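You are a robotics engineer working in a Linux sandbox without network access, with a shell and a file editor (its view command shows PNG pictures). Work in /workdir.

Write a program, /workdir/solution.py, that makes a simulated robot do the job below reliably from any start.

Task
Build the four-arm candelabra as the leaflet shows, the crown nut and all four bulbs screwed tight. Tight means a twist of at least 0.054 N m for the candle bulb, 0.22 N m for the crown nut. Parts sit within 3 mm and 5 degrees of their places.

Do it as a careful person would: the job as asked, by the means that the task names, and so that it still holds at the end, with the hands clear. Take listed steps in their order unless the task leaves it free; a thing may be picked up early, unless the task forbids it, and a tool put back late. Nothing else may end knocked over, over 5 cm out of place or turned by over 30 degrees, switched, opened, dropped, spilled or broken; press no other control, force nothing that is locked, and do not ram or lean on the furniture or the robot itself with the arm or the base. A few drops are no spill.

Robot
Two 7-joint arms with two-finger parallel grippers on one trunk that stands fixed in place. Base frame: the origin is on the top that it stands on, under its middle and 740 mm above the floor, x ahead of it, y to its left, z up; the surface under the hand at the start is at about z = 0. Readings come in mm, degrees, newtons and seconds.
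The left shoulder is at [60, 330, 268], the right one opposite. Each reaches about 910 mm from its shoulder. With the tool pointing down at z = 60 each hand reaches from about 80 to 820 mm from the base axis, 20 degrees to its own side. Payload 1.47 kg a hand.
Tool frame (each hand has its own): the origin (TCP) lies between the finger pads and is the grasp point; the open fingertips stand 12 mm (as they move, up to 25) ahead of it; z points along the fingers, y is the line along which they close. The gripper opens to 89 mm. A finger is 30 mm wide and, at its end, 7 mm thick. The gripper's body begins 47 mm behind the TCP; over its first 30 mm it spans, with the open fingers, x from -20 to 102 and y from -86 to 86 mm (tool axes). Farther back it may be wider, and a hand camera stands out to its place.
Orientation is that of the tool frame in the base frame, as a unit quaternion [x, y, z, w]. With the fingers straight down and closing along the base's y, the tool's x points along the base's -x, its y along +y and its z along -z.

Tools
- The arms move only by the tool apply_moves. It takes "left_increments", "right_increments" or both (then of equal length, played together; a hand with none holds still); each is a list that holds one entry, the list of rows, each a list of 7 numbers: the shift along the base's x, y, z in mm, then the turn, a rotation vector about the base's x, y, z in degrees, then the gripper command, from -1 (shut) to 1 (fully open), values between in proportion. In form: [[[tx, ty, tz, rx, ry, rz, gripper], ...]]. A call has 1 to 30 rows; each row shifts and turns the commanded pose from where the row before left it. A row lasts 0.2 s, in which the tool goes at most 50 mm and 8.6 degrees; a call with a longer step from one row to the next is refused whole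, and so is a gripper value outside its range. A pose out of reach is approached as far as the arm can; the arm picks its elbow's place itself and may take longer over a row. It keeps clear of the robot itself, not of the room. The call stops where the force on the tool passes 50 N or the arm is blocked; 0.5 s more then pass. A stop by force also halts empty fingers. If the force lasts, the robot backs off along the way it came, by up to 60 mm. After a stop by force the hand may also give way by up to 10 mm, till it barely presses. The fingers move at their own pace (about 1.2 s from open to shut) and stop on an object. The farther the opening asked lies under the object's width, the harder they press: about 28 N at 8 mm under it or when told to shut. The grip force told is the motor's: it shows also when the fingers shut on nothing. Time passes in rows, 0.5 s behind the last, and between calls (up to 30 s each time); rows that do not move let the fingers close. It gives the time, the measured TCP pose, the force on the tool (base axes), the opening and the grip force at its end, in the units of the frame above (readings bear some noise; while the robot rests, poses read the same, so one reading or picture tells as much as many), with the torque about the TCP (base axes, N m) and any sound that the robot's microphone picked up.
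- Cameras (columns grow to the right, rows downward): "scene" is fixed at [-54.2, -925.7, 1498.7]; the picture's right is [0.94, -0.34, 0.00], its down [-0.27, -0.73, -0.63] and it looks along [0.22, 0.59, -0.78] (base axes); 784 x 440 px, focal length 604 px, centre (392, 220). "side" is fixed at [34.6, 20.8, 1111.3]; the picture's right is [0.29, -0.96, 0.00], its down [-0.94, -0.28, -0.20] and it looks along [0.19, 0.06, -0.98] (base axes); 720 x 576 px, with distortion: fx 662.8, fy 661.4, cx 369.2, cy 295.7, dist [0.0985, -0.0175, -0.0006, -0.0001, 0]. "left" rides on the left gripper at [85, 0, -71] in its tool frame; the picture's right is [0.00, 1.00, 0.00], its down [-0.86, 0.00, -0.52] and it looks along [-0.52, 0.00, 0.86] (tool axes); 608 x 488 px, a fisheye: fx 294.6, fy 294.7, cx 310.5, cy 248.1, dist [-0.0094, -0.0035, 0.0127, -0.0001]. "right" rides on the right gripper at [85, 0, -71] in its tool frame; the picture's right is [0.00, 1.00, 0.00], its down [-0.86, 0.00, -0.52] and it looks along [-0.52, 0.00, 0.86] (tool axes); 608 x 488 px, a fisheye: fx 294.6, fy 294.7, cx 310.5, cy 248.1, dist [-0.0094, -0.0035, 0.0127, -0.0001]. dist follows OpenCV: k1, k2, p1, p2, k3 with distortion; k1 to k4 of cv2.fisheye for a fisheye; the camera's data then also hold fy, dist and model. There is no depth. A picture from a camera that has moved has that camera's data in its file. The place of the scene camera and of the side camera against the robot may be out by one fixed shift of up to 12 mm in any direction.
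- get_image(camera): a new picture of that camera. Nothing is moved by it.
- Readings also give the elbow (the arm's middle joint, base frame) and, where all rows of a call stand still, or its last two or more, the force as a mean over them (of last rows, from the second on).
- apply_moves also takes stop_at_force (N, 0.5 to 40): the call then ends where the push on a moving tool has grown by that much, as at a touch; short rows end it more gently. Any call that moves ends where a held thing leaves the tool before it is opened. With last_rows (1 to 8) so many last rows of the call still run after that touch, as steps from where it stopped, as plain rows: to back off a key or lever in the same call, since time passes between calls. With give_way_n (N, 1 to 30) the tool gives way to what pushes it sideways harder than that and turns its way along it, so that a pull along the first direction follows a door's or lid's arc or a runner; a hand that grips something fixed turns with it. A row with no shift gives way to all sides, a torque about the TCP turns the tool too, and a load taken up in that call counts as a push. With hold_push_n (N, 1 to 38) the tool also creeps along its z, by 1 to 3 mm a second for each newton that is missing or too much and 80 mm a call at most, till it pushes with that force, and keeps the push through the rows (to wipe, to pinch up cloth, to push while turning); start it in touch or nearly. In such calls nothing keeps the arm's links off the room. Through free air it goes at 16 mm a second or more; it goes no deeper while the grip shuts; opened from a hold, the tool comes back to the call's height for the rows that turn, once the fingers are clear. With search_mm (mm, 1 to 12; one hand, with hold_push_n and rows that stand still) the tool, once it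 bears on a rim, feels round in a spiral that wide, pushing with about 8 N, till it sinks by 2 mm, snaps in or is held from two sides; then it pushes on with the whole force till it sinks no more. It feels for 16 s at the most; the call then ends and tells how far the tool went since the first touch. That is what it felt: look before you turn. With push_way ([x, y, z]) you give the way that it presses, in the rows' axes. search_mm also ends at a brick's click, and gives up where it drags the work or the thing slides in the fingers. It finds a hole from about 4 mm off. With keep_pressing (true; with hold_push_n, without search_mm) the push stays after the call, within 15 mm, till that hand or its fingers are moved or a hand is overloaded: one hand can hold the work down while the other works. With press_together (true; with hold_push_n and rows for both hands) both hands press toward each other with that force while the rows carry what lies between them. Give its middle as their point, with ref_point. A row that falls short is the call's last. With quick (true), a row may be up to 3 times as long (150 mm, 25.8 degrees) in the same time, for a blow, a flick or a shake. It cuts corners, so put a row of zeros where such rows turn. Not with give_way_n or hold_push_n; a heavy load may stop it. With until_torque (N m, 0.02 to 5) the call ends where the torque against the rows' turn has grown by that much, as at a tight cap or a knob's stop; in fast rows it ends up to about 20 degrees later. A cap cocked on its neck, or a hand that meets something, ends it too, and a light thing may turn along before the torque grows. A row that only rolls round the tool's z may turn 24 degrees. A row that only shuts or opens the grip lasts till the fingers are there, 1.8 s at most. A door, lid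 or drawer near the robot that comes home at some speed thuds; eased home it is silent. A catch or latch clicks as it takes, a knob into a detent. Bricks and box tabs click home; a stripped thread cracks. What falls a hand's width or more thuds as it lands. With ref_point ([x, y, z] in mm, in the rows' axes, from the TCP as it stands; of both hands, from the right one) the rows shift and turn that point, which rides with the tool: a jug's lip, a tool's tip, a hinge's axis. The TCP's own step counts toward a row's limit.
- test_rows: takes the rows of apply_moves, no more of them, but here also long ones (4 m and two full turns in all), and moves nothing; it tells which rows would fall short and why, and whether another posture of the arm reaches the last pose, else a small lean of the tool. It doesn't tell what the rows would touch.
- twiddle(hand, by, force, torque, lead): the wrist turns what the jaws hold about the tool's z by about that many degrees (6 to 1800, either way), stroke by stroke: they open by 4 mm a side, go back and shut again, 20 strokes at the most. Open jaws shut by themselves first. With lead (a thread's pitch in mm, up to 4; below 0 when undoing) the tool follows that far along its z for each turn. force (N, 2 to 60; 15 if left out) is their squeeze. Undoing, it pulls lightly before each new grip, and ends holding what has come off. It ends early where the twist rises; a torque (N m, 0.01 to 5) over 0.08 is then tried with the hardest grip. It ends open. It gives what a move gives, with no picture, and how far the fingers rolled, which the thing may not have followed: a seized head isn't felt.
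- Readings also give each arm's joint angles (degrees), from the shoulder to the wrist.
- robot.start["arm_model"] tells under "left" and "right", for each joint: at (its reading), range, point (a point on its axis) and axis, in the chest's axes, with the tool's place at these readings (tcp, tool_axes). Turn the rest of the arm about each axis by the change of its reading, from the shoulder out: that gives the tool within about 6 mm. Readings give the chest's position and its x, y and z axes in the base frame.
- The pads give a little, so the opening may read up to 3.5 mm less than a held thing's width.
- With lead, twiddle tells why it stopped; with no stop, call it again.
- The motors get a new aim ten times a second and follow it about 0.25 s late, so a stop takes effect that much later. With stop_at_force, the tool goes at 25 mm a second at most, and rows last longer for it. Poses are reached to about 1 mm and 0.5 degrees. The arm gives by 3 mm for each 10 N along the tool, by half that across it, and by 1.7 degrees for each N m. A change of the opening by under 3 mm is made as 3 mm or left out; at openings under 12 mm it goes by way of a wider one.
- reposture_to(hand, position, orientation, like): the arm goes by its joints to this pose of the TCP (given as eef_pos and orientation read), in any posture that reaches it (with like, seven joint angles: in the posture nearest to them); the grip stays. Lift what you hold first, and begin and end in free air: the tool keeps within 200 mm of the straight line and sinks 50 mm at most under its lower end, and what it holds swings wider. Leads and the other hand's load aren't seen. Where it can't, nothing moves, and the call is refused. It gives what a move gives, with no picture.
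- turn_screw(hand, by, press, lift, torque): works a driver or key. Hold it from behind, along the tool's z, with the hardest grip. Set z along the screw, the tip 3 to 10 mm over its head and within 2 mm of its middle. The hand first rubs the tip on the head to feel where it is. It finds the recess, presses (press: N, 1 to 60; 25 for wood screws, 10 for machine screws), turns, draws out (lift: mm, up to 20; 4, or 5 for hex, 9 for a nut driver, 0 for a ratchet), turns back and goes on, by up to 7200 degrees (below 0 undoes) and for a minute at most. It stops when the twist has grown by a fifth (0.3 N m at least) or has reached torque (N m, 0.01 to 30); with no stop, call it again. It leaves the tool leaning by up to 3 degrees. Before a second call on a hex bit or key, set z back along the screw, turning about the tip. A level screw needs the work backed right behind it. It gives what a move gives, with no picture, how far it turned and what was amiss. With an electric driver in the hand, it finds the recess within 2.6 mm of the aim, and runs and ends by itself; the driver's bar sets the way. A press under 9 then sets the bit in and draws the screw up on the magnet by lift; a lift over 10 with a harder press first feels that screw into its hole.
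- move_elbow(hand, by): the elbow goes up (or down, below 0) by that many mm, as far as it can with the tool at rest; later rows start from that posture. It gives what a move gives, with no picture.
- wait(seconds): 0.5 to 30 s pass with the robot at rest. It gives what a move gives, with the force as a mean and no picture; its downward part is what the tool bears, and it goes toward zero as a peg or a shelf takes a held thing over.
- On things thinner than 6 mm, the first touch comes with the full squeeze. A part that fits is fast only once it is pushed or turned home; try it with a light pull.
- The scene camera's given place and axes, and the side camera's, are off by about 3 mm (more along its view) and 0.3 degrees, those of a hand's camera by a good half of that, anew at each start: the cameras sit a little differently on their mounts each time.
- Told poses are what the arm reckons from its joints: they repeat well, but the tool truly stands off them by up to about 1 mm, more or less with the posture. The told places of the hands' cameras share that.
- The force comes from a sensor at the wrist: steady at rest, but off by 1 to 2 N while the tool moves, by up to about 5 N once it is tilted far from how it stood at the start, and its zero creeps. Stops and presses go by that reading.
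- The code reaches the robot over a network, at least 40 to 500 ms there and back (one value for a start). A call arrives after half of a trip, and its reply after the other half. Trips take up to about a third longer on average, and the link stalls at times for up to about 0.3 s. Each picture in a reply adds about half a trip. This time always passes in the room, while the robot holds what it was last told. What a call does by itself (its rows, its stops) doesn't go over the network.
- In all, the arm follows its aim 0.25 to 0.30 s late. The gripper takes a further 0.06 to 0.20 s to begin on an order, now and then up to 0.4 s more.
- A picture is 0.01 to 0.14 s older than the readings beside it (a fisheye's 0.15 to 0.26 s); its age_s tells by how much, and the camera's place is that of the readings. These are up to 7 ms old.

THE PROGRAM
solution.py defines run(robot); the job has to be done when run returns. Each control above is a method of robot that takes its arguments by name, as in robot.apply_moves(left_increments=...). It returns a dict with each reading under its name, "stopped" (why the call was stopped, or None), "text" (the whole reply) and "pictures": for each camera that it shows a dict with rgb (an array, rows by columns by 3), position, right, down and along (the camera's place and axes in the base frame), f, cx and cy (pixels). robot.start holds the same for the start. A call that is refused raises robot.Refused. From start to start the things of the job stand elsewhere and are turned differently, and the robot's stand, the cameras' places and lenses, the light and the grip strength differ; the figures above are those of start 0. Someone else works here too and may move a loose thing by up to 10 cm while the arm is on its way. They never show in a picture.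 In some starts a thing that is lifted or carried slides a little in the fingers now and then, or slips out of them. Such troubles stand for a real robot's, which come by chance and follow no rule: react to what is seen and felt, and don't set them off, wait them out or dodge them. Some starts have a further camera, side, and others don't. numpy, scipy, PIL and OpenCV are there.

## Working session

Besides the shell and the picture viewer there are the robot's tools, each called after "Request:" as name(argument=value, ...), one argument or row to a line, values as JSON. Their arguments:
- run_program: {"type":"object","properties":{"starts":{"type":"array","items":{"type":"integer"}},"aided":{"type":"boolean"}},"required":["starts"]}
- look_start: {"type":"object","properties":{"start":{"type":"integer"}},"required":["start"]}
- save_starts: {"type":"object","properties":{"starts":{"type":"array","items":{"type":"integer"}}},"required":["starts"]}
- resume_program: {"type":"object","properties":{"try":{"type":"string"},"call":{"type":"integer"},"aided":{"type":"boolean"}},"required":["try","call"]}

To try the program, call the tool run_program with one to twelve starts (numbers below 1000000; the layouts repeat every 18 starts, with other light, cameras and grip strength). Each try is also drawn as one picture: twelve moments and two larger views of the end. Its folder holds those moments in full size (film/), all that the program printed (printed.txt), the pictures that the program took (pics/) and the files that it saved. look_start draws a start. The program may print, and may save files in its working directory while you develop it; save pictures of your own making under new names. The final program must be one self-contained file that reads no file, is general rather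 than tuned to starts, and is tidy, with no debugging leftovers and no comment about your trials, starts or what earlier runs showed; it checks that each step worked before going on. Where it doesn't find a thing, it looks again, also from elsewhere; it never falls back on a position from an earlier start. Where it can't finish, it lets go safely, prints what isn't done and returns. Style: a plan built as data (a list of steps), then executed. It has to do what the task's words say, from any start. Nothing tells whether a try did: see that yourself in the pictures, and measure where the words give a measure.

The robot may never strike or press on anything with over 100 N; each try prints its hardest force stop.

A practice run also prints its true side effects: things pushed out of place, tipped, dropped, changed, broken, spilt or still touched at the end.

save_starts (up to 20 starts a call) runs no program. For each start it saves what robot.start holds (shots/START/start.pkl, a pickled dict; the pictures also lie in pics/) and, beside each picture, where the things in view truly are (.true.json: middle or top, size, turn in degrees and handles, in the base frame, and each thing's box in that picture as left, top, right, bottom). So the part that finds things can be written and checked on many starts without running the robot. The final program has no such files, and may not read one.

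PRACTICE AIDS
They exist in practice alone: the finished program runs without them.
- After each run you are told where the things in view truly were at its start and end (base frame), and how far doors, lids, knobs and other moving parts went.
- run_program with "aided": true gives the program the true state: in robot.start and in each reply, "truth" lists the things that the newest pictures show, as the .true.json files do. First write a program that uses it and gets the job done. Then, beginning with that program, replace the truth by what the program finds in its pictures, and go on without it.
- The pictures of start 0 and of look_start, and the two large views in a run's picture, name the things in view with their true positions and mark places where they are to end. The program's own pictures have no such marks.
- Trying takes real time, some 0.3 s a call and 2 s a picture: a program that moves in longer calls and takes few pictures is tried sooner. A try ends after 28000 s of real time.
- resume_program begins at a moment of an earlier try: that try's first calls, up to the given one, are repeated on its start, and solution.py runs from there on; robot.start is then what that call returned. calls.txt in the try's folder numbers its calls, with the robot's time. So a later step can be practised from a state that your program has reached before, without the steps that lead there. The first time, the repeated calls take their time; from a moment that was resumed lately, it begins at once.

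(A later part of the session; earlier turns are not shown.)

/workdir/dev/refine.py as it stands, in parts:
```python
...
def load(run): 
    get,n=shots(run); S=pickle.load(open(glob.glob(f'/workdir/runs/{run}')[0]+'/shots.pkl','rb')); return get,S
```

```bash
cd /workdir; cat src/g_*.py src/h_*.py; cat src/dev_hooks.py
```

```text
# ---------------------------------------------------------------- choosing grasps, places and ways

HIGH, HOVER, NEAR, SPARE = 330, 110, 60, 20


def holds(shape):
    """The ways to hold a part, as frames of the tool in the part's frame."""
    handling, tip = HANDLING[shape], fingertip(HANDLING[shape].width)
    for yaw, lean in itertools.product((0, 180) if shape is ARM else [0], (0, 15, 25, 35, 45, 55, -15, -25)):
        R = axes_of(pose_of([0, 0, 0], yaw, (0, lean)))
        p = handling.grip - R @ [-11 * R[2, 0], 0, tip - 10]
        lowest = p[2] + tip * R[2, 2] - 16 * abs(R[2, 0])
        yield Frame(R, p + max(0, handling.floor - lowest) * UP)


def turns(shape):
    """The turns about its own axis that leave a part looking the same."""
    return [standing([0, 0, 0], yaw) for yaw in ([0] if shape is ARM else range(0, 360, 15))]


def lift_for(thing):
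    return 28 if thing.frame.p[2] > 4 else 8


def outlook(pose, entry):
    """From where the camera sees the seat past the part that is to be set there with this pose."""
    return shifted(pose, (entry + 52) * UP + 60 * way(pose[3]))


def risen(pose):
    return [pose, shifted(pose, max(0, 280 - pose[2]) * UP)]


class Planner:
    """Rates poses by the strain on the arm and by the room round the gripper."""

    def __init__(self, cell):
        self.cell, self.misses = cell, []

    def risk(self, obstacles, body, poses, enough=18, least=5):
        room = self.cell.clearance(obstacles, body, [poses[0], *between(poses, 18, 12)], enough)
        return (enough - room) / 4 if room > least else np.inf

    def effort(self, hand, *poses):
        """The strain in these poses, and a cost for leaning and for going again where a try has failed."""
        again = sum(other is hand and length(poses[0] - pose) < 50 for other, pose in self.misses)
        return max(map(hand.strain, poses)) + length(poses[0][4:]) / 10 + 3 * again

    def route(self, hand, other, goal):
        """The poses to go through to the goal: up, over at the lowest clear height, and down."""
        obstacles, body = self.cell.obstacles(more=frame_of(other.aim)(other.body)), hand.body
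        lowest = max(hand.aim[2], goal[2])
        options = [((z - lowest) / 60, list(hand.way_over(hand.aim, goal, z)))
                   for z in np.arange(lowest, max(lowest, HIGH) + 20, 20)]

        def surcharge(over):
            return self.risk(obstacles, body, over, 25) + self.risk(obstacles, body, [over[-1], goal], 12)

        for _, over in cheapest_first(options, surcharge):
            return [over[0], *over, over[-1], goal]
        raise Failed(f"the {hand.side} hand has no clear way")

    def placements(self, hand, held):
        """The ways to set a held thing on a free seat, best first: the place, the thing's turn and the pose."""
        handling, obstacles = HANDLING[held.shape], self.cell.obstacles()
        fingers = gripper_skin(handling.width + SPARE)
        options = []
        for place, own_turn in itertools.product(self.cell.free_places(held.shape), turns(held.shape)):
            pose = hand.pose_for(self.cell.seat(held.shape, place) @ own_turn @ held.frame.inverse())
            cost = self.effort(hand, pose, outlook(pose, handling.entry), backed(pose, NEAR))
            options.append((cost + bool(handling.pitch) * hand.unwound(pose) / 60, (place, own_turn, pose)))

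        def surcharge(option):
            low, high = shifted(option[2], 7 * UP), shifted(option[2], (handling.entry + 22) * UP)
            return max(self.risk(obstacles, fingers, [backed(low, NEAR), low, high], least=3),
                       self.risk(obstacles, np.vstack([fingers, held.skin]),
                                 [high, *risen(outlook(option[2], handling.entry))]))

        return cheapest_first(options, surcharge)

    def grasps(self, hands, shape):
        """The ways to take a loose part so that it can be set in, best first: hand, part, hold and pose."""
        things = [thing for thing in self.cell.loose if thing.shape is shape]
        fingers = gripper_skin(HANDLING[shape].width + SPARE)
        obstacles = functools.cache(self.cell.obstacles)
        options = []
        for hand, thing, hold, own_turn in itertools.product(hands, things, list(holds(shape)), turns(shape)):
            pose = hand.pose_for(thing.frame @ own_turn @ hold)
            cost = self.effort(hand, pose, backed(pose, HOVER)) + 0.5 * hand.parked + hand.stretch(pose) / 1000
            options.append((cost, (hand, thing, hold, pose)))

        @functools.cache
        def placing(hand, hold):
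            return next(self.placements(hand, Thing(shape, hold.inverse())), [np.inf])[0]

        def surcharge(option):
            hand, thing, hold, pose = option
            if placing(hand, hold) == np.inf:
                return np.inf
            low, lifted = shifted(pose, 7 * UP), shifted(pose, lift_for(thing) * UP)
            carrying = np.vstack([fingers, hold.inverse()(shape.skin)])
            going_in = self.risk(obstacles(thing), fingers, [low, backed(low, HOVER)])
            return going_in if going_in == np.inf else placing(hand, hold) + max(going_in, self.risk(
                obstacles(thing), carrying, [backed(lifted, 15), *risen(backed(lifted, HOVER))], 12))

        return cheapest_first(options, surcharge)

    def regrasps(self, hands, thing):
        """The hands that can screw a part in from straight above, best first, with the pose to begin in."""
        obstacles, fingers = self.cell.obstacles(), gripper_skin(HANDLING[thing.shape].width + SPARE)
        point = thing.frame(next(holds(thing.shape)).p)
        poses = [hand.posed(point, MID_WIND + 135 * hand.sign) for hand in hands]
        options = [(self.effort(hand, pose, backed(pose, NEAR)), (hand, pose)) for hand, pose in zip(hands, poses)]
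        return cheapest_first(options, lambda option: self.risk(
            obstacles, fingers, [shifted(option[1], 7 * UP), option[1] + [0, 0, 7, 360, 0, 0]]))


# ---------------------------------------------------------------- the job

LOOKOUTS = [(300, 60), (330, 15), (500, 5), (470, -30), (290, -20), (290, -55)]
STAND_VIEWS = [(40, 80, 150), (130, 20, 170), (220, 80, 190), (310, 50, 150), (175, 60, 230)]
POKES = [np.zeros(3), *(1.2 * way(np.arange(0, 360, 90))), *(2.2 * way(np.arange(45, 405, 60)))]


class Job:
    def __init__(self, robot):
        self.cell = Cell(robot.start)
        self.planner = Planner(self.cell)
        self.hands = Hand(robot, "left"), Hand(robot, "right")
        self.winds = itertools.cycle((90, 200, 20, 290))
        self.tight, self.screwing = set(), None

    def other(self, hand):
        return self.hands[hand is self.hands[0]]

    # moving about

    def park(self, hand):
        if hand.parked:
            return
        wind, obstacles = np.clip(hand.wind(hand.aim), 30, 300), self.cell.obstacles()
        poses = [hand.posed(hand.around(280, heading, HIGH), wind) for heading in range(40, -50, -15)]
        pose = min(poses, key=lambda pose: self.planner.risk(obstacles, hand.body, [pose], 30))
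        hand.go(*self.planner.route(hand, self.other(hand), pose))
        hand.parked = True

    def travel(self, hand, goal):
        self.park(self.other(hand))
        hand.refuge = None
        hand.go(*self.planner.route(hand, self.other(hand), goal), rest=2)

    def can_go(self, hand, first, *then):
        self.park(self.other(hand))
        return hand.reaches([*hand.way_over(hand.aim, first, 280), first, *then])

    def withdraw(self, hand):
        """Leaves the things by the way that the hand came in; what has stuck fast is left where it is."""
        if hand.refuge is not None:
            if hand.held and not hand.move(shifted(hand.aim, 25 * UP), step=3, stop_at_force=8):
                hand.held = None
            if not hand.held:
                hand.grip(max(hand.opening, hand.width + SPARE))
            hand.go(np.r_[hand.refuge, hand.aim[3:]], step=15)
        hand.refuge = self.screwing = None

    # looking

    def looks(self, hand, poses):
        views, obstacles = [], self.cell.obstacles()
        for pose in poses:
            if hand.strain(pose) < np.inf and self.cell.clearance(obstacles, hand.body, risen(pose)) > 15:
                with contextlib.suppress(Failed):
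                    self.travel(hand, pose)
                    views.append(hand.look())
        return views

    def look_round(self):
        wind, views = next(self.winds), []
        for hand in sorted(self.hands, key=lambda hand: hand.parked):
            views += self.looks(hand, [hand.posed(hand.around(*spot, HIGH), wind, 20) for spot in LOOKOUTS])
        return views

    def calibrate(self, hand):
        """Corrects the hand's camera and measures the bare stand with it."""
        hand.grip(OPEN)
        poses = [hand.posed(self.cell.stand.p + z * UP, wind) for wind, _, z in STAND_VIEWS]
        views = self.looks(hand, [shifted(pose, view[1] * way(pose[3])) for pose, view in zip(poses, STAND_VIEWS)])
        if len(views) < 2:
            return False
        stand = standing(self.cell.stand.p * [1, 1, 0], socket_yaw(views, self.cell.stand))
        stand, found = calibrate(views, hand.mount, stand)
        say("CALIBRATED", hand.side, len(views), found, hand.mount, stand.p, stand.yaw)  #DEV
        if found < 0.55:
            hand.mount[:] = 0
            return False
        self.cell.stand = stand
        return True

    def survey(self):
        """Finds the furniture, the stand and the loose parts, from further places while any is missing."""
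        views = []
        for _ in range(3):
            views += self.look_round()
            if not views or not self.cell.find_stand(views):
                continue
            self.cell.find_furniture(views)
            for hand in sorted(self.hands, key=lambda hand: hand.parked):
                if not hand.mount.any() and not self.cell.fitted:
                    self.calibrate(hand)
            self.cell.loose = []
            for shape in HANDLING:
                if count := self.missing(shape):
                    self.cell.search(views, shape, count)
            say("SURVEY", [(t.shape.name, t.middle, round(t.frame.yaw)) for t in self.cell.things()])  #DEV
            if not any(map(self.missing, HANDLING)) and all(hand.mount.any() for hand in self.hands):
                return
        if self.cell.stand is None:
            raise Failed("the stand was not found")

    def missing(self, shape):
        return self.cell.missing(shape) - sum(bool(hand.held) and hand.held.shape is shape for hand in self.hands)

    # taking and setting in

    def close_on(self, hand, thing, pose):
        """Goes in along the tool to the pose and grips the thing there."""
        hand.refuge = hand.aim[:3]
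        hand.go(backed(pose, 25), step=15)
        hand.go(pose, step=4, rest=2, stop_at_force=6)
        hand.grip(0)
        if abs(hand.width + 0.5 - HANDLING[thing.shape].width) > 3.5:
            raise Failed(f"the fingers did not close on the {thing.shape.name}")

    def take(self, shape):
        for cost, (hand, thing, hold, pose) in itertools.islice(self.planner.grasps(self.hands, shape), 12):
            say("TAKE", shape.name, hand.side, thing.middle, pose, cost)  #DEV
            places = itertools.islice(self.planner.placements(hand, Thing(shape, hold.inverse())), 4)
            if self.can_go(hand, backed(pose, HOVER), pose) and any(self.can_go(hand, p[2]) for _, p in places):
                break
        else:
            raise Failed(f"no {shape.name} is in reach")
        hold, views = thing.frame.inverse() @ frame_of(pose), []
        hand.grip(HANDLING[shape].width + SPARE)
        for distance in (HOVER, NEAR):
            if views:
                hand.go(backed(pose, distance), rest=2)
            else:
                self.travel(hand, backed(pose, distance))
            views.append(hand.look())
            found = self.cell.measure(views[-1:], thing)
            say("   MEASURE", found, thing.frame.p, turn_of(thing.frame.R))  #DEV
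            if found < SURE:
                raise Failed(f"the {shape.name} is no longer where it was")
            pose = hand.pose_for(thing.frame @ hold, hand.wind(pose))
        self.planner.misses.append((hand, pose))
        self.close_on(hand, thing, pose)
        self.cell.loose.remove(thing)
        hand.held = Thing(shape, frame_of(hand.measured()).inverse() @ thing.frame)
        hand.held.frame.p[1] -= hand.held.frame(HANDLING[shape].grip * UP)[1]
        hand.home = thing
        lifted = shifted(hand.aim, lift_for(thing) * UP)
        hand.go(lifted, step=6)
        hand.go(backed(lifted, HOVER), step=25, rest=2)
        hand.refuge = None
        hand.look()
        self.planner.misses.pop()
        return hand

    def lower(self, hand, seat, pose_at, entry, bottom, enough):
        """Feels the held part past a rim at the entry height down to the bottom, or far enough toward it."""
        shape = hand.held.shape
        pressing = dict(hold_push_n=7 if shape is ARM else 4, push_way=[0, 0, -1])

        def height():
            return (hand.carries().p - seat.p)[2]

        for poke in POKES[:None if shape is NUT else 3]:
            hand.go(shifted(hand.aim, max(0, entry + 4 - height()) * UP), shifted(pose_at(entry + 4), poke), step=5, rest=1)
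            hand.move(shifted(pose_at(bottom - 4), poke), step=1.2, stop_at_force=2.5)
            say("   TOUCH", hand.carries().p - seat.p)  #DEV
            if height() > bottom + 1.5:
                hand.move(hand.aim, rest=6, give_way_n=1.5, **pressing)
                say("   PRESSED", hand.carries().p - seat.p)  #DEV
            if height() > enough and shape is not NUT:
                hand.move(hand.aim, rest=2, search_mm=2.5, **pressing)
                say("   SEARCHED", hand.carries().p - seat.p)  #DEV
            if height() < enough:
                return
        raise Failed(f"the {shape.name} did not go in")

    def set_in(self, hand):
        shape, entry, cell = hand.held.shape, HANDLING[hand.held.shape].entry, self.cell
        for cost, (place, own_turn, pose) in itertools.islice(self.planner.placements(hand, hand.held), 12):
            say("SET", shape.name, place, pose, cost)  #DEV
            if self.can_go(hand, outlook(pose, entry), pose):
                break
        else:
            raise Failed(f"no place for the {shape.name} is in reach")

        def pose_at(height):
            return hand.pose_for(standing(height * UP) @ seat @ own_turn @ hand.held.frame.inverse(), hand.wind(pose))

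        self.travel(hand, outlook(pose, entry))
        views = [hand.look()]
        if not cell.track(views):
            raise Failed("the candelabra is no longer where it was")
        seat = cell.sight(views, shape, place)
        hand.go(pose_at(entry + 22), step=20, rest=2)
        hand.refuge = hand.aim[:3]
        seat = cell.sight(views + [hand.look()], shape, place)
        self.planner.misses.append((hand, pose))
        self.lower(hand, seat, pose_at, entry, HANDLING[shape].thread, entry - 2.2 if HANDLING[shape].pitch else 5)
        self.planner.misses.pop()
        if HANDLING[shape].pitch and length(hand.aim[4:]) < 3:
            self.start_thread(hand, Thing(shape, seat))
            self.screwing = hand, place
        cell.fitted[shape, place] = (hand.carries().p - seat.p)[2] if HANDLING[shape].pitch else 0
        hand.held = None
        if not self.screwing:
            self.let_go(hand, shape, place)

    def let_go(self, hand, shape, place):
        """Opens, draws back and makes sure that the part has stayed on its seat."""
        hand.grip(HANDLING[shape].width + SPARE)
        hand.go(backed(hand.aim, 20), step=7)
        hand.go(backed(hand.aim, NEAR - 20), step=20, rest=2)
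        hand.refuge = self.screwing = None
        thing = self.cell.part(shape, place)
        motion, found = fit([hand.look()], [thing], thing.frame, [2, 2, 2, 0, 0, 0])
        say("   STAYED", shape.name, found, motion(thing.frame.p) - thing.frame.p)  #DEV
        if found < 0.3:
            del self.cell.fitted[shape, place]
            raise Failed(f"the {shape.name} did not stay on its seat")

    def put_back(self, hand):
        """Returns the held part to where it was taken from."""
        home, lift = hand.home.frame, lift_for(hand.home)

        def pose_at(height):
            return hand.pose_for(standing(height * UP) @ home @ hand.held.frame.inverse())

        self.travel(hand, backed(pose_at(lift), HOVER))
        hand.refuge = hand.aim[:3]
        hand.go(pose_at(lift), step=15)
        self.lower(hand, home, pose_at, lift - 6, 0, 6)
        hand.held = None
        self.withdraw(hand)

    # screwing

    def stroke(self, hand):
        """Turns clockwise as far as the last joint goes, pressing lightly."""
        stroke = hand.sign * (hand.wind(hand.aim) - MID_WIND) + 150
        hand.move(hand.aim - [0, 0, 0, stroke, 0, 0], degrees=15, hold_push_n=3.5, give_way_n=1.5, until_torque=0.12)

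    def start_thread(self, hand, seated):
        self.stroke(hand)
        say("   STROKE", hand.carries().p - seated.frame.p)  #DEV
        if (hand.carries().p - seated.frame.p)[2] > HANDLING[seated.shape].thread + 1.3:
            raise Failed(f"the {seated.shape.name} did not take its thread")

    def regrasp(self, shape, place):
        for _, (hand, pose) in self.planner.regrasps(self.hands, self.cell.part(shape, place)):
            if self.can_go(hand, backed(pose, NEAR), pose):
                break
        else:
            raise Failed(f"the {shape.name} is out of reach for screwing")
        hand.grip(HANDLING[shape].width + SPARE)
        self.travel(hand, backed(pose, NEAR))
        views = [hand.look()]
        if not self.cell.track(views):
            raise Failed("the candelabra is no longer where it was")
        pose[:2] = self.cell.sight(views, shape, place).p[:2]
        hand.go(backed(pose, NEAR))
        self.close_on(hand, self.cell.part(shape, place), pose)
        self.stroke(hand)
        return hand

    def screw(self, hand, shape, place):
        """Turns stroke by stroke till a fresh grip meets the full twist at once."""
        handling, start = HANDLING[shape], hand.aim[2] - self.cell.fitted[shape, place]
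        for _ in range(7):
            hand.work("twiddle", by=1080, lead=handling.pitch, torque=handling.twist)
            self.cell.fitted[shape, place] = hand.aim[2] - start
            say("   TWIDDLED", hand.aim[2] - start, hand.reply["stopped"], hand.reply.get("fingers rolled"))  #DEV
            if "torque asked for" in str(hand.reply["stopped"]) and abs(hand.reply["fingers rolled"]) < 30:
                break
        else:
            raise Failed(f"the {shape.name} did not get tight")
        self.cell.fitted[shape, place] = 0
        self.let_go(hand, shape, place)
        self.tight.add((shape, place))

    # steps

    def insert(self, shape, count):
        """Sets parts of a kind in till that many are on the candelabra."""
        while HANDLING[shape].count - len(self.cell.free_places(shape)) < count:
            self.set_in(next((hand for hand in self.hands if hand.held), None) or self.take(shape))

    def tighten(self, shape):
        """Screws down whatever part of that kind is set in and not yet tight."""
        if self.screwing:
            self.screw(self.screwing[0], shape, self.screwing[1])
        for key in [key for key in self.cell.fitted if key[0] is shape and key not in self.tight]:
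            self.screw(self.regrasp(*key), *key)

    def recover(self, give_up_part):
        for hand in self.hands:
            self.withdraw(hand)
            if hand.held and give_up_part:
                self.put_back(hand)

    def stand_clear(self):
        for hand in self.hands:
            self.park(hand)


Step = namedtuple("Step", "title action arguments")
PLAN = [
    Step("find the stand and the parts", Job.survey, ()),
    *[Step(f"set in arm {n}", Job.insert, (ARM, n)) for n in range(1, 5)],
    Step("set on the crown nut", Job.insert, (NUT, 1)),
    Step("screw the crown nut tight", Job.tighten, (NUT,)),
    *[Step(f"set on drip cup {n}", Job.insert, (CUP, n)) for n in range(1, 5)],
    *[Step(f"set on sleeve {n}", Job.insert, (SLEEVE, n)) for n in range(1, 5)],
    *[step for n in range(1, 5) for step in (Step(f"set in bulb {n}", Job.insert, (BULB, n)),
                                             Step(f"screw bulb {n} tight", Job.tighten, (BULB,)))],
    Step("take the hands clear", Job.stand_clear, ()),
]
TRIES = 5


def carry_out(job, step):
    """Tries a step several times, looking the table over again after each failure."""
    for attempt in range(TRIES):
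        try:
            if attempt:
                job.recover(give_up_part=attempt % 2 == 0)
                job.survey()
            say("STEP", step.title, attempt)  #DEV
            step.action(job, *step.arguments)
            return True
        except Failed as trouble:
            print(f"{step.title}: {trouble}")
            say("FAILED", step.title, trouble)  #DEV
    return False


def run(robot):
    job = Job(robot)
    for number, step in enumerate(PLAN):
        if not carry_out(job, step):
            with contextlib.suppress(Failed):
                job.recover(give_up_part=True)
                job.stand_clear()
            print("Not done:", "; ".join(step.title for step in PLAN[number:-1]))
            return
    print("The candelabra is built.")
import pickle, time
LOG = open('log.txt', 'w')
np.set_printoptions(suppress=True, precision=1, linewidth=200)
CALLS = [0]; SHOTS = []
def say(*a):
    print(*[round(float(x), 2) if isinstance(x, (float, np.floating)) else x for x in a], file=LOG, flush=True)
def trace(hand, control, arguments):
    r = hand.reply
    extra = {k: v for k, v in r.items() if not k.startswith(('left_', 'right_', 'chest', 'stops so')) and k not in ('text', 'time', 'pictures', 'truth') and v is not None and 'joints allow' not in k and not k.startswith('stopped in')}
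    opts = {k: v for k, v in arguments.items() if 'increments' not in k and k != 'hand'}
    say('   .', r['time'], hand.side[0], control[:5], hand.measured(), 'F', hand.read('wrist_force'), 'Mz', float(hand.read('moment')[2]), 'w', float(hand.read('width')), 'j', hand.read('joint angles').round().astype(int), opts or '', str(extra)[:170] if extra else '')
def keep(hand, view, picture):
    view.tag = len(SHOTS)
    SHOTS.append(dict(side=hand.side, picture={k: v for k, v in picture.items() if k != 'rgb'}, R=view.tool.R, p=view.tool.p.copy(), opening=hand.width, held=hand.held and (hand.held.shape.name, hand.held.frame.R.copy(), hand.held.frame.p.copy()), mount=hand.mount.copy(), time=hand.reply['time']))
    pickle.dump(SHOTS, open('shots.pkl', 'wb'))
    say('   # pic', view.tag)
```

View /workdir/start0/pics/000_scene.png

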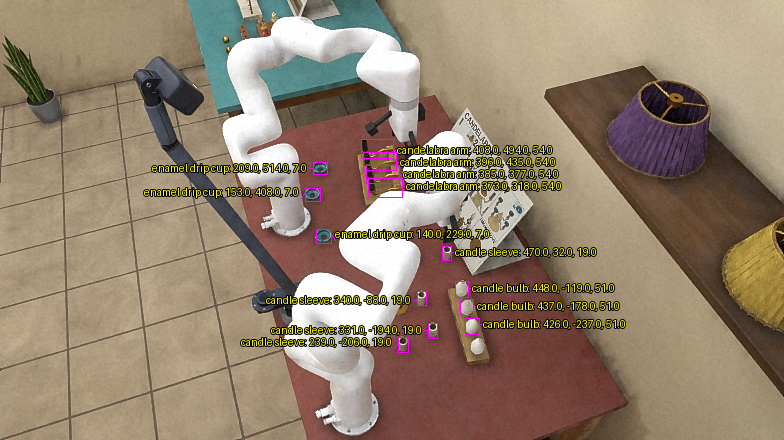

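```bash
cd /workdir; ls runs | tail -20; cat dev/dv2.py dev/ed.py dev/p1.py; grep -v "^   \. \|# pic" runs/022_start9/log.txt | cut -c1-260 | tail -60
```

```text
013_start0
014_start1
014_start14
014_start17
015_start0
017_start0
018_start0
019_start0
020_start1
021_start1
021_start2
022_start10
022_start3
022_start4
022_start5
022_start6
022_start7
022_start8
022_start9
023_start9
import sys,glob,json,pickle,time
sys.path.insert(0,'/workdir/dev')
def load_src(upto='z'):
    return '\n'.join(open(f).read() for f in sorted(glob.glob('/workdir/src/?_*.py')) if f.split('/')[-1][0]<=upto)
def say(*a): print(*[round(float(x),2) if isinstance(x,float) else x for x in a])
def trace(*a): pass
def keep(*a): pass
import linecache
_s=load_src(); linecache.cache['SRC']=(len(_s),None,_s.splitlines(True),'SRC')
exec(compile(_s,'SRC','exec'))
np.set_printoptions(suppress=True,precision=2,linewidth=170)
from dv import loadpic,tile
MOUNT0={'right':np.array([-2.2,2.3,3.05,.2,-.24,.03]),'left':np.array([.15,.52,1.15,-.13,-.05,0])}
def pic0(run,n,opening=89.):
    f=glob.glob(f'/workdir/runs/{run:03d}_start0/pics/{n:03d}_[lr]*.png')[0]
    return View(loadpic(f),MOUNT0['left' if 'left' in f else 'right'],opening)
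def shots(run):
    d=glob.glob(f'/workdir/runs/{run}')[0]
    S=pickle.load(open(d+'/shots.pkl','rb')); F=sorted([f for f in glob.glob(d+'/pics/*.png') if not f.split('/')[-1].startswith('000_')],key=lambda f:int(f.split('/')[-1].split('_')[0]))
    def get(k):
        s=S[k]; p=dict(s['picture']); p['rgb']=cv2.imread(F[k])[:,:,::-1].copy()
        v=View(p,s['mount'],s['opening']); v.tool=Frame(s['R'],s['p']); v.side=s['side']; v.tag=k; v.file=F[k]; return v
    return get,len(S)
def rect(v,o,ex,ey,xr,yr,s=8,grid=10,gamma=1):
    X,Y=np.meshgrid(np.arange(xr[0],xr[1],1/s),np.arange(yr[1],yr[0],-1/s))
    uv=v.pixels(np.array(o,float)+X[...,None]*np.array(ex)+Y[...,None]*np.array(ey)).astype(np.float32)
    im=cv2.remap((255*(v.rgb[:,:,::-1]/255.)**gamma).astype(np.uint8),uv[...,0],uv[...,1],cv2.INTER_CUBIC)
    if grid:
        o2=im.copy()
        for x in range(int(np.ceil(xr[0]/grid))*grid,int(xr[1]),grid):
            px=int(round((x-xr[0])*s));cv2.line(o2,(px,0),(px,im.shape[0]),(0,255,0),1);cv2.putText(im,str(x),(px+2,12),0,.4,(255,255,255),1)
        for y in range(int(np.ceil(yr[0]/grid))*grid,int(yr[1]),grid):
            py=int(round((yr[1]-y)*s));cv2.line(o2,(0,py),(im.shape[1],py),(0,255,0),1);cv2.putText(im,str(y),(2,py-2),0,.4,(255,255,255),1)
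        im=cv2.addWeighted(im,.75,o2,.25,0)
    return im
def side(v,o,xr,yr,s=8,grid=10,gamma=1):
    d=np.array([o[0],o[1],0.])-v.camera.p;d[2]=0;d/=np.linalg.norm(d)
    return rect(v,[o[0],o[1],0],[d[1],-d[0],0],[0,0,1],xr,yr,s,grid,gamma)
def show(ims,cols): cv2.imwrite('/workdir/v/m.png',tile(ims,cols)); print('written')
PAL=np.array([[60,60,160],[0,200,255],[60,120,170],[200,200,0],[255,255,255],[30,30,30],[150,255,150],[90,90,90]],np.uint8)
def labelled(v):
    o=np.zeros(v.labels.shape+(3,),np.uint8)+np.uint8([200,0,200])
    for k,c in ((0,0),(2,2),(4,6),(6,4),(5,5),(3,3),(1,1),(7,7)): o[v.labels&(1<<k)>0]=PAL[c]
    return o
def bgr(v): return v.rgb[:,:,::-1].copy()

def draw(v,things,size=420,pad=25,gamma=.8,reach=2,full=False):
    E,C,S=outline(v,things); at,n,st,ok=None,None,None,None
    allp=v.pixels(np.vstack([t.skin for t in things])); lo,hi=allp.min(0)-pad,allp.max(0)+pad
    if full: lo,hi=np.array([0,0]),np.array([608,488])
    c=(lo+hi)/2; s=size/max(hi-lo); M=np.array([[s,0,size/2-s*c[0]],[0,s,size/2-s*c[1]]])
    im=cv2.warpAffine((255*(v.rgb[:,:,::-1]/255.)**gamma).astype(np.uint8),M,(size,size),flags=cv2.INTER_CUBIC)
    if len(E):
        at,n,w=sightings(v,E,C,S,reach); p=v.pixels(E[:,0]); good=(w>0)&(length(at-p)<1.2)
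        for q,g,sil in zip(p@M[:,:2].T+M[:,2],good,S): cv2.circle(im,tuple((q*8).round().astype(int).tolist()),10,((0,255,0) if sil else (255,255,0)) if g else (0,0,255) if sil else (255,0,255),-1,cv2.LINE_AA,3)
    return im
SH={s.name:s for s in (ARM,NUT,CUP,SLEEVE,BULB)}
def held_of(run,k):
    s=pickle.load(open(glob.glob(f'/workdir/runs/{run}')[0]+'/shots.pkl','rb'))[k]
    return s['held'] and Thing(SH[s['held'][0]],Frame(s['R'],s['p'])@Frame(*s['held'][1:]))
def sub(f,a,b):
    f='/workdir/src/'+[x for x in __import__('os').listdir('/workdir/src') if x.startswith(f+'_')][0]
    s=open(f).read(); assert s.count(a)==1,(f,a,s.count(a)); open(f,'w').write(s.replace(a,b))
def span(f,a,b,new):
    f='/workdir/src/'+[x for x in __import__('os').listdir('/workdir/src') if x.startswith(f+'_')][0]
    s=open(f).read(); assert s.count(a)==1,(f,a,s.count(a)); i=s.index(a); j=s.index(b,i+1) if b else len(s); open(f,'w').write(s[:i]+new+s[j:])
from dv2 import *
import sys
class FakeRobot:
    class Refused(Exception): pass
    def __init__(s,start): s.start=start
    def wait(s,seconds): return s.start
NAMES={'arm':ARM,'cup':CUP,'sleeve':SLEEVE,'bulb':BULB}
def setup(s):
    st=pickle.load(open(f'shots/{s}/start.pkl','rb')); c=Cell(st); hands=[Hand(FakeRobot(st),x) for x in('left','right')]
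    T={}
    for f in glob.glob(f'shots/{s}/pics/*.true.json'):
        for t in json.load(open(f))['things']: T[tuple(t['centre'])]=t
    for t in T.values():
        C=np.array(t['centre'])*[1,1,0]; n=t['name'].split()[-1]
        if n=='stand': c.stand=standing(C,t['yaw'])
        elif n=='arm':
            y=t['yaw']; c.loose.append(Thing(ARM,standing(C-47.5*way(y),y)@RESTS[ARM][0]))
        elif n in NAMES: c.loose.append(Thing(NAMES[n],standing(C)@RESTS[NAMES[n]][0]))
    views=[View(st['pictures'][k]) for k in st['pictures'] if k!='side']
    c.find_furniture(views)
    A=[t for t in c.loose if t.shape is ARM]; B=[t for t in c.loose if t.shape is BULB]
    c.furniture=[c.furniture[0],Thing(ARM_RACK,standing(np.mean([t.frame([45,0,0]*np.ones(3)) for t in A],0)*[1,1,0],A[0].frame.yaw))]
    if len(B)==3: B.append(Thing(BULB,standing(2*B[2].frame.p-B[1].frame.p))); c.loose.append(B[-1])
    d=B[1].frame.p-B[0].frame.p
    c.furniture.append(Thing(BULB_RACK,standing(np.mean([t.frame.p for t in B],0)*[1,1,0],bearing(d)+90)))
    return c,hands
if __name__=='__main__':
  for s in sys.argv[1:]:
    c,hands=setup(s); P=Planner(c); t0=time.time(); out=[]
    for h in hands: h.parked=True
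    for shape in (ARM,NUT,CUP,SLEEVE,BULB):
        if shape is NUT: c.fitted[NUT,0]=0; out.append('N%.1f'%next(P.regrasps(hands,Thing(NUT,c.seat(NUT,0))),[np.inf])[0]); continue
        for k in range(4):
            g=next(P.grasps(hands,shape),None)
            if g is None: out.append(shape.name+' NONE'); c.fitted[shape,c.free_places(shape)[0]]=0; continue
            cost,(h,th,hold,pose)=g; c.loose.remove(th)
            c2,(place,tn,p2)=next(P.placements(h,Thing(shape,hold.inverse())))
            c.fitted[shape,place]=0
            for x in hands: x.parked=x is not h
            out.append(f'{shape.name[0]}{h.side[0].upper()}{pose[5]:.0f}'+(f"/{wrap(hold.yaw):.0f}" if shape is ARM else '')+f':{cost-c2:.1f}+{c2:.1f}')
            if shape is BULB: out[-1]+='(%.1f)'%next(P.regrasps([h],Thing(BULB,c.seat(BULB,place))),[np.inf])[0]
    print(s,' '.join(out),'%.0fs'%(time.time()-t0),flush=True)
   unreachable left [ 75.3 452.3  30.2 119.9   0.   45. ] left hand would fall short: row 13, 14 (row 13: joint 1, 2 at its end (1 is at the shoulder); short by 94.0 mm and 0.0 degrees; another posture of the arm reaches the last pose)
TAKE drip cup left [ 76.9 449.5   7. ] [ 76.1 452.7  30.2 104.9   0.   45. ] 9.55
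   unreachable left [ 76.1 452.7  30.2 104.9   0.   45. ] left hand would fall short: row 12, 13 (row 12: joint 1, 2 at its end (1 is at the shoulder); short by 20.0 mm and 0.0 degrees; another posture of the arm reaches the last pose)
TAKE drip cup left [ 76.9 449.5   7. ] [ 76.9 452.8  30.2  89.9   0.   45. ] 10.0
   unreachable left [ 76.9 452.8  30.2  89.9   0.   45. ] left hand would fall short: row 13 (row 13: joint 1, 2 at its end (1 is at the shoulder); short by 63.0 mm and 0.0 degrees; another posture of the arm reaches the last pose)
FAILED set on drip cup 4 no drip cup is in reach
SURVEY [('leaflet', array([530. , 100. , 134.7]), 3), ('arm rack', array([354., 297.,  23.]), -171), ('bulb rack', array([ 354., -235.,   14.]), 3), ('stand', array([322.3,  22. ,  55. ]), 41), ('arm', array([277.3,  73.9, 104.7]), 131), ('arm', array([374.1, 
STEP set on drip cup 4 3
TAKE drip cup left [ 76.2 449.1   7. ] [ 76.4 450.1  30.1 255.1  -0.  -25. ] 6.4
   unreachable left [ 76.4 450.1  30.1 255.1  -0.  -25. ] left hand would fall short: row 6 (row 6: joint 1, 2 at its end (1 is at the shoulder); short by 74.0 mm and 0.0 degrees; another posture of the arm reaches the last pose)
TAKE drip cup left [ 76.2 449.1   7. ] [ 76.2 450.1  30.1 270.1   0.  -25. ] 6.4
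   unreachable left [ 76.2 450.1  30.1 270.1   0.  -25. ] left hand would fall short: row 6 (row 6: joint 1, 2 at its end (1 is at the shoulder); short by 111.0 mm and 0.0 degrees; another posture of the arm reaches the last pose)
TAKE drip cup left [ 76.2 449.1   7. ] [ 76.7 450.   30.1 240.1  -0.  -25. ] 6.58
   unreachable left [ 76.7 450.   30.1 240.1  -0.  -25. ] left hand would fall short: row 6 (row 6: joint 1, 2 at its end (1 is at the shoulder); short by 45.0 mm and 0.0 degrees; another posture of the arm reaches the last pose)
TAKE drip cup left [ 76.2 449.1   7. ] [ 75.9 450.1  30.1 285.1   0.  -25. ] 6.6
   unreachable left [ 75.9 450.1  30.1 285.1   0.  -25. ] left hand would fall short: row 6, 7 (row 6: joint 1, 2 at its end (1 is at the shoulder); short by 40.0 mm and 0.0 degrees; another posture of the arm reaches the last pose)
TAKE drip cup left [ 76.2 449.1   7. ] [ 76.9 449.8  30.1 225.1   0.  -25. ] 6.95
   unreachable left [ 76.9 449.8  30.1 225.1   0.  -25. ] left hand would fall short: row 6 (row 6: joint 1, 2 at its end (1 is at the shoulder); short by 22.0 mm and 0.0 degrees; another posture of the arm reaches the last pose)
TAKE drip cup left [ 76.2 449.1   7. ] [ 75.6 450.   30.1 300.1   0.  -25. ] 6.97
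   unreachable left [ 75.6 450.   30.1 300.1   0.  -25. ] left hand would fall short: row 6, 7 (row 6: joint 1, 2 at its end (1 is at the shoulder); short by 77.0 mm and 0.0 degrees; another posture of the arm reaches the last pose)
TAKE drip cup left [ 76.2 449.1   7. ] [ 74.8 450.4  30.6 135.1   0.   35. ] 9.26
   unreachable left [ 74.8 450.4  30.6 135.1   0.   35. ] left hand would fall short: row 7, 8 (row 7: joint 1, 2 at its end (1 is at the shoulder); short by 131.0 mm and 0.0 degrees; another posture of the arm reaches the last pose)
TAKE drip cup left [ 76.2 449.1   7. ] [ 75.2 450.8  30.6 120.1   0.   35. ] 9.53
   unreachable left [ 75.2 450.8  30.6 120.1   0.   35. ] left hand would fall short: row 6, 7 (row 6: joint 1, 2 at its end (1 is at the shoulder); short by 85.0 mm and 0.0 degrees; another posture of the arm reaches the last pose)
TAKE drip cup left [ 76.2 449.1   7. ] [ 77.9 450.   30.6 390.1   0.   35. ] 9.62
   unreachable left [ 77.9 450.   30.6 390.1   0.   35. ] left hand would fall short: row 7, 8, 9 (row 7: joint 1, 7 at its end (1 is at the shoulder); short by 2.0 mm and 6.0 degrees; another posture of the arm reaches the last pose)
TAKE drip cup left [ 76.2 449.1   7. ] [ 74.5 451.9  30.2 120.1   0.   45. ] 9.73
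   unreachable left [ 74.5 451.9  30.2 120.1   0.   45. ] left hand would fall short: row 6, 7 (row 6: joint 1, 2 at its end (1 is at the shoulder); short by 95.0 mm and 0.0 degrees; another posture of the arm reaches the last pose)
TAKE drip cup left [ 76.2 449.1   7. ] [ 75.3 452.2  30.2 105.1   0.   45. ] 10.05
   unreachable left [ 75.3 452.2  30.2 105.1   0.   45. ] left hand would fall short: row 6, 7 (row 6: joint 1, 2 at its end (1 is at the shoulder); short by 23.0 mm and 0.0 degrees; another posture of the arm reaches the last pose)
TAKE drip cup left [ 76.2 449.1   7. ] [ 76.2 452.3  30.2  90.1   0.   45. ] 10.51
   unreachable left [ 76.2 452.3  30.2  90.1   0.   45. ] left hand would fall short: row 7 (row 7: joint 1, 2 at its end (1 is at the shoulder); short by 67.0 mm and 0.0 degrees; another posture of the arm reaches the last pose)
FAILED set on drip cup 4 no drip cup is in reach
SURVEY [('leaflet', array([540. , 100. , 134.7]), 0), ('arm rack', array([354., 297.,  23.]), -171), ('bulb rack', array([ 354., -235.,   14.]), -177), ('stand', array([322.5,  22.3,  55. ]), 41), ('arm', array([277.5,  74.2, 104.7]), 131), ('arm', array([374.
STEP set on drip cup 4 4
TAKE drip cup left [ 77.  450.7   7. ] [ 77.3 451.7  30.1 255.   -0.  -25. ] 6.31
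   unreachable left [ 77.3 451.7  30.1 255.   -0.  -25. ] left hand would fall short: row 6 (row 6: joint 1, 2 at its end (1 is at the shoulder); short by 74.0 mm and 0.0 degrees; another posture of the arm reaches the last pose)
TAKE drip cup left [ 77.  450.7   7. ] [ 77.  451.8  30.1 270.    0.  -25. ] 6.32
   unreachable left [ 77.  451.8  30.1 270.    0.  -25. ] left hand would fall short: row 6 (row 6: joint 1, 2 at its end (1 is at the shoulder); short by 109.0 mm and 0.0 degrees; another posture of the arm reaches the last pose)
TAKE drip cup left [ 77.  450.7   7. ] [ 77.6 451.6  30.1 240.   -0.  -25. ] 6.49
   unreachable left [ 77.6 451.6  30.1 240.   -0.  -25. ] left hand would fall short: row 6 (row 6: joint 1, 2 at its end (1 is at the shoulder); short by 44.0 mm and 0.0 degrees; another posture of the arm reaches the last pose)
TAKE drip cup left [ 77.  450.7   7. ] [ 76.8 451.7  30.1 285.   -0.  -25. ] 6.51
   unreachable left [ 76.8 451.7  30.1 285.   -0.  -25. ] left hand would fall short: row 6, 7 (row 6: joint 1, 2 at its end (1 is at the shoulder); short by 38.0 mm and 0.0 degrees; another posture of the arm reaches the last pose)
TAKE drip cup left [ 77.  450.7   7. ] [ 77.8 451.5  30.1 225.   -0.  -25. ] 6.86
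   unreachable left [ 77.8 451.5  30.1 225.   -0.  -25. ] left hand would fall short: row 6 (row 6: joint 1, 2 at its end (1 is at the shoulder); short by 21.0 mm and 0.0 degrees; another posture of the arm reaches the last pose)
TAKE drip cup left [ 77.  450.7   7. ] [ 76.5 451.6  30.1 300.   -0.  -25. ] 6.9
   unreachable left [ 76.5 451.6  30.1 300.   -0.  -25. ] left hand would fall short: row 6, 7 (row 6: joint 1, 2 at its end (1 is at the shoulder); short by 75.0 mm and 0.0 degrees; another posture of the arm reaches the last pose)
TAKE drip cup left [ 77.  450.7   7. ] [ 75.6 452.1  30.6 135.    0.   35. ] 8.75
   unreachable left [ 75.6 452.1  30.6 135.    0.   35. ] left hand would fall short: row 6, 7 (row 6: joint 1, 2 at its end (1 is at the shoulder); short by 129.0 mm and 0.0 degrees; another posture of the arm reaches the last pose)
TAKE drip cup left [ 77.  450.7   7. ] [ 76.1 452.4  30.6 120.    0.   35. ] 9.13
   unreachable left [ 76.1 452.4  30.6 120.    0.   35. ] left hand would fall short: row 6, 7 (row 6: joint 1, 2 at its end (1 is at the shoulder); short by 83.0 mm and 0.0 degrees; another posture of the arm reaches the last pose)
TAKE drip cup left [ 77.  450.7   7. ] [ 78.7 451.7  30.6 390.    0.   35. ] 9.21
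   unreachable left [ 78.7 451.7  30.6 390.    0.   35. ] left hand would fall short: row 4, 5, 6 (row 4: joint 1, 7 at its end (1 is at the shoulder); short by 4.0 mm and 6.0 degrees; another posture of the arm reaches the last pose)
TAKE drip cup left [ 77.  450.7   7. ] [ 75.4 453.6  30.2 120.    0.   45. ] 9.73
   unreachable left [ 75.4 453.6  30.2 120.    0.   45. ] left hand would fall short: row 6, 7 (row 6: joint 1, 2 at its end (1 is at the shoulder); short by 93.0 mm and 0.0 degrees; another posture of the arm reaches the last pose)
TAKE drip cup left [ 77.  450.7   7. ] [ 76.2 453.9  30.2 105.   -0.   45. ] 10.05
   unreachable left [ 76.2 453.9  30.2 105.   -0.   45. ] left hand would fall short: row 7, 8 (row 7: joint 1, 2 at its end (1 is at the shoulder); short by 20.0 mm and 0.0 degrees; another posture of the arm reaches the last pose)
TAKE drip cup left [ 77.  450.7   7. ] [ 74.7 453.1  30.2 135.    0.   45. ] 10.46
   unreachable left [ 74.7 453.1  30.2 135.    0.   45. ] left hand would fall short: row 7, 8 (row 7: joint 1, 2 at its end (1 is at the shoulder); short by 152.0 mm and 0.0 degrees; another posture of the arm reaches the last pose)
FAILED set on drip cup 4 no drip cup is in reach
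```

```bash
cd /workdir; cat /tmp/x1.py; cat runs/023_start9/log.txt | cut -c1-230 | head -120
```

```text
def run(robot):
    hand=Hand(robot,'left'); other=Hand(robot,'right')
    def J(): return hand.read('joint angles').round()
    print('start',J(), hand.aim)
    other.go(*other.way_over(other.aim, other.posed(other.around(280,40,HIGH),120), HIGH))
    hand.grip(68)
    def test(goals):
        t=robot.test_rows(**hand.increments(hand.rows(goals,400,90)))['text']
        return 'ok' if 'fall short' not in t else t[t.index('(')+1:][:60]
    for heading,radius in ((82,122),(-71,109),(0,105),(130,120)):
        top=hand.posed(hand.around(280,min(heading,100),300),165)
        hand.move(*hand.way_over(hand.aim,top,300),top)
        print('at',heading,J())
        for like in ([-min(heading,100),-30,0,60,0,90,0],[-min(heading,100),-30,0,60,170,-60,0]):
            try:
                q=Rotation.from_matrix(axes_of(top)).as_quat()
                hand.call('reposture_to',hand='left',position=[*map(float,top[:3])],orientation=[*map(float,q)],like=like)
                print('  repostured',J(),hand.reply['time'], hand.reply['stopped'])
            except Failed as e:
                print(e); continue
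            hand.aim=top
            for dw in (0,):
              for lean in (0,15,25,35,45):
                row=[]
                for wind in (0,45,90,135,180,225,270):
                    # lean outward, whatever the yaw
                    p=hand.posed(hand.around(radius,heading,30),wind)
                    R=turn(lean*way(hand.heading(p)+90))@axes_of(p)
                    p=pose_near(Frame(R,p[:3]),p[3])
                    hv=backed(p,110)
                    row.append(test([np.r_[top[:3],p[3:]],shifted(hv,100*UP+40*way(hand.heading(p))),hv,p])[:34])
                print('   lean',lean,' | '.join(r.split(': ')[-1][:22] for r in row))
        q=Rotation.from_matrix(axes_of(top)).as_quat()
        hand.call('reposture_to',hand='left',position=[*map(float,top[:3])],orientation=[*map(float,q)],like=[-min(heading,100),-30,0,60,0,90,0])
   . 1.1 l wait [372.8 120.1 362.8   0.   -0.1  -0.1] F [0.1 0.  0. ] Mz 0.0 w 88.7 j [  61  -21  -21  114   -8   86 -139] {'seconds': 0.5} 
   . 2.2 r wait [ 358.6 -156.7  342.6   -0.     0.1   -0.1] F [0.  0.2 0.1] Mz 0.0 w 88.7 j [  59  -28  -22  123  -10   84 -140] {'seconds': 0.5} 
   . 8.0 r apply [ 274.5 -510.3  329.6 -160.    -0.2    0.3] F [-0.2  0.3  0.1] Mz 0.0 w 88.7 j [ -2 -45 -25 133 -17  89 -40]  
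   . 9.2 l apply [372.7 120.3 362.7   0.   -0.1  -0.1] F [-0.1  0.1  0.2] Mz 0.0 w 68.0 j [  61  -21  -21  114   -8   86 -139]  
   . 16.0 l apply [171.  600.4 299.7 216.2   0.4   0. ] F [0.1 0.  0. ] Mz -0.01 w 68.0 j [-24 -45 -31 136 -21  85  -8]  
   . 17.6 l apply [ 98.4 607.  299.8 246.9  -0.   -0. ] F [-0.1  0.2 -0.1] Mz 0.0 w 68.0 j [-37 -48 -30 138 -22  86  10]  
   . 19.0 l repos [ 98.6 607.1 300.1 247.    0.2   0.1] F [-0.1 -0.3  0. ] Mz -0.01 w 68.0 j [ -7 -67 -42 135 -39 102  31] {'position': [98.86846826881833, 607.2750592476398, 300.0], 'orientation': [0.8338858220671682, 0.551936985
   . 24.2 l repos [ 98.9 607.2 300.1 247.2  -0.3  -0.1] F [-0.2  0.2  0.2] Mz 0.0 w 68.0 j [-121  -46   27  138   19   85  -36] {'position': [98.86846826881833, 607.2750592476398, 300.0], 'orientation': [0.8338858220671682, 0.5519
   . 29.3 l repos [ 98.5 607.1 300.  246.9  -0.1  -0.1] F [-0.2 -0.2  0. ] Mz -0.01 w 68.0 j [ -7 -67 -42 135 -39 102  31] {'position': [98.86846826881833, 607.2750592476398, 300.0], 'orientation': [0.8338858220671682, 0.551936985
   . 34.9 l apply [150.6  65.  300.   94.1  -0.2   0. ] F [-0.1  0.2  0.1] Mz 0.0 w 68.0 j [ 80 -40  -7 139  -4  81 -10]  
   . 36.7 l repos [151.6  64.9 300.   94.2  -0.2   0.2] F [ 0.   0.  -0.2] Mz 0.0 w 68.0 j [132 -57 -38 137 -32  93  22] {'position': [151.0590832480039, 65.25479883219134, 300.0], 'orientation': [0.7313537016191705, -0.6819983600
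   . 41.8 l repos [151.1  65.1 299.3  93.6  -0.2  -0.2] F [-0.1 -0.1  0.1] Mz -0.01 w 68.0 j [ 24 -49  32 138  23  87 -41] {'position': [151.0590832480039, 65.25479883219134, 300.0], 'orientation': [0.7313537016191705, -0.68199836
   . 47.0 l repos [151.   65.3 299.9  93.8  -0.   -0.2] F [-0.1  0.   0.2] Mz 0.0 w 68.0 j [133 -57 -38 137 -32  93  21] {'position': [151.0590832480039, 65.25479883219134, 300.0], 'orientation': [0.7313537016191705, -0.6819983600
   . 50.0 l apply [339.5 330.1 300.  165.1   0.   -0. ] F [-0.1 -0.4  0.2] Mz 0.0 w 68.0 j [ 85 -75 -43 134 -44 110  39]  
   . 53.5 l repos [340.1 329.5 299.7 164.9  -0.2  -0.1] F [-0.2 -0.1  0. ] Mz 0.01 w 68.0 j [-56 -54  36 137  28  90 -47] {'position': [339.9, 330.0, 300.0], 'orientation': [0.9914448613738104, -0.1305261922200517, 0.0, 0.0], 'lik
   . 56.6 l repos [340.2 329.8 299.5 164.9  -0.2  -0.3] F [-0.2 -0.1  0.2] Mz 0.0 w 68.0 j [-52 -52  34 138  26  89 -44] {'position': [339.9, 330.0, 300.0], 'orientation': [0.9914448613738104, -0.1305261922200517, 0.0, 0.0], 'like
   . 59.5 l repos [340.3 329.8 299.7 164.9  -0.2  -0.1] F [-0.1 -0.4  0.1] Mz 0.0 w 68.0 j [-55 -54  36 137  28  90 -47] {'position': [339.9, 330.0, 300.0], 'orientation': [0.9914448613738104, -0.1305261922200517, 0.0, 0.0], 'like
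   . 63.4 l apply [ 11.2 605.  300.1 264.9  -0.    0.2] F [ 0.3 -0.3  0.1] Mz 0.0 w 68.0 j [-110  -40    7  139    5   81  -20]  
   . 65.7 l repos [ 11.6 606.1 299.3 265.1   0.1   0.2] F [-0.1 -0.1  0. ] Mz 0.0 w 68.0 j [-30 -63 -41 136 -36  98  28] {'position': [11.278510253259512, 605.7461708434182, 300.0], 'orientation': [0.737277336810124, 0.67559020761
   . 70.6 l repos [ 11.3 605.9 299.3 264.8  -0.1  -0.1] F [ 0.  -0.1  0.4] Mz 0.0 w 68.0 j [-122  -42   16  139   10   82  -27] {'position': [11.278510253259512, 605.7461708434182, 300.0], 'orientation': [0.737277336810124, 0.6755
   . 75.2 l repos [ 11.3 606.2 299.8 265.1   0.1  -0.2] F [ 0.  -0.1  0.5] Mz -0.01 w 68.0 j [-30 -63 -41 136 -36  98  27] {'position': [11.278510253259512, 605.7461708434182, 300.0], 'orientation': [0.737277336810124, 0.675590207
```

```bash
cd /workdir; python3 - <<'E'
import pickle,numpy as np
np.set_printoptions(suppress=True,precision=2,linewidth=170)
st=pickle.load(open('shots/9/start.pkl','rb'))
print(st.keys())
m=st['arm_model']
for s in m:
    print(s, m[s] if not isinstance(m[s],dict) else {k:(v if k!='joints' else None) for k,v in m[s].items()})
    if isinstance(m[s],dict) and 'joints' in m[s]:
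        for j in m[s]['joints']: print('  ',j)
E
```

```text
dict_keys(['stopped', 'text', 'time', 'left_eef_pos', 'left_orientation', 'left_wrist_force', 'left_moment', 'left_width', 'left_grasp_force', 'left_joint angles', 'left_elbow', 'right_eef_pos', 'right_orientation', 'right_wrist_force', 'right_moment', 'right_width', 'right_grasp_force', 'right_joint angles', 'right_elbow', 'chest position', 'chest axes', 'pictures', 'arm_model'])
left {'at': [60.58, -21.1, -21.29, 114.2, -7.54, 85.52, -138.84], 'range': [[-175.0, 175.0], [-116.0, 118.0], [-175.0, 175.0], [-3.0, 181.0], [-175.0, 175.0], [-95.0, 178.0], [-175.0, 175.0]], 'point': [[60.0, 330.0, 0.0], [60.0, 330.0, 0.0], [8.2, 421.9, 273.4], [47.2, 391.5, 291.0], [315.3, 170.4, 341.4], [315.3, 170.4, 341.4], [372.7, 120.3, 244.5]], 'axis': [[0.0, 0.0, -1.0], [0.871, 0.4912, 0.0], [0.1769, -0.3136, -0.9329], [0.6452, 0.7527, -0.1307], [-0.7504, 0.6565, 0.0765], [0.6585, 0.7526, 0.0002], [-0.0013, 0.0009, 1.0]], 'slides': [False, False, False, False, False, False, False], 'tcp': [372.9, 120.1, 94.7], 'tool_axes': [[-1.0, 0.0003, -0.0013], [0.0003, 1.0, -0.0009], [0.0013, -0.0009, -1.0]]}
right {'at': [58.8, -28.35, -21.77, 122.7, -10.18, 83.92, -139.52], 'range': [[-175.0, 175.0], [-116.0, 118.0], [-175.0, 175.0], [-3.0, 181.0], [-175.0, 175.0], [-95.0, 178.0], [-175.0, 175.0]], 'point': [[60.0, -330.0, 0.0], [60.0, -330.0, 0.0], [-12.1, -449.0, 257.9], [26.8, -422.4, 281.0], [300.7, -206.4, 321.2], [300.7, -206.4, 321.2], [358.6, -156.9, 224.3]], 'axis': [[0.0, 0.0, 1.0], [-0.8554, 0.518, 0.0], [-0.246, -0.4062, 0.88], [-0.6254, 0.7602, 0.1761], [0.7561, 0.6461, -0.1044], [-0.6497, 0.7602, 0.0003], [0.0011, 0.0012, -1.0]], 'slides': [False, False, False, False, False, False, False], 'tcp': [358.8, -156.7, 74.5],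 'tool_axes': [[-1.0, -0.0006, -0.0011], [-0.0006, 1.0, 0.0012], [0.0011, 0.0012, -1.0]]}
```

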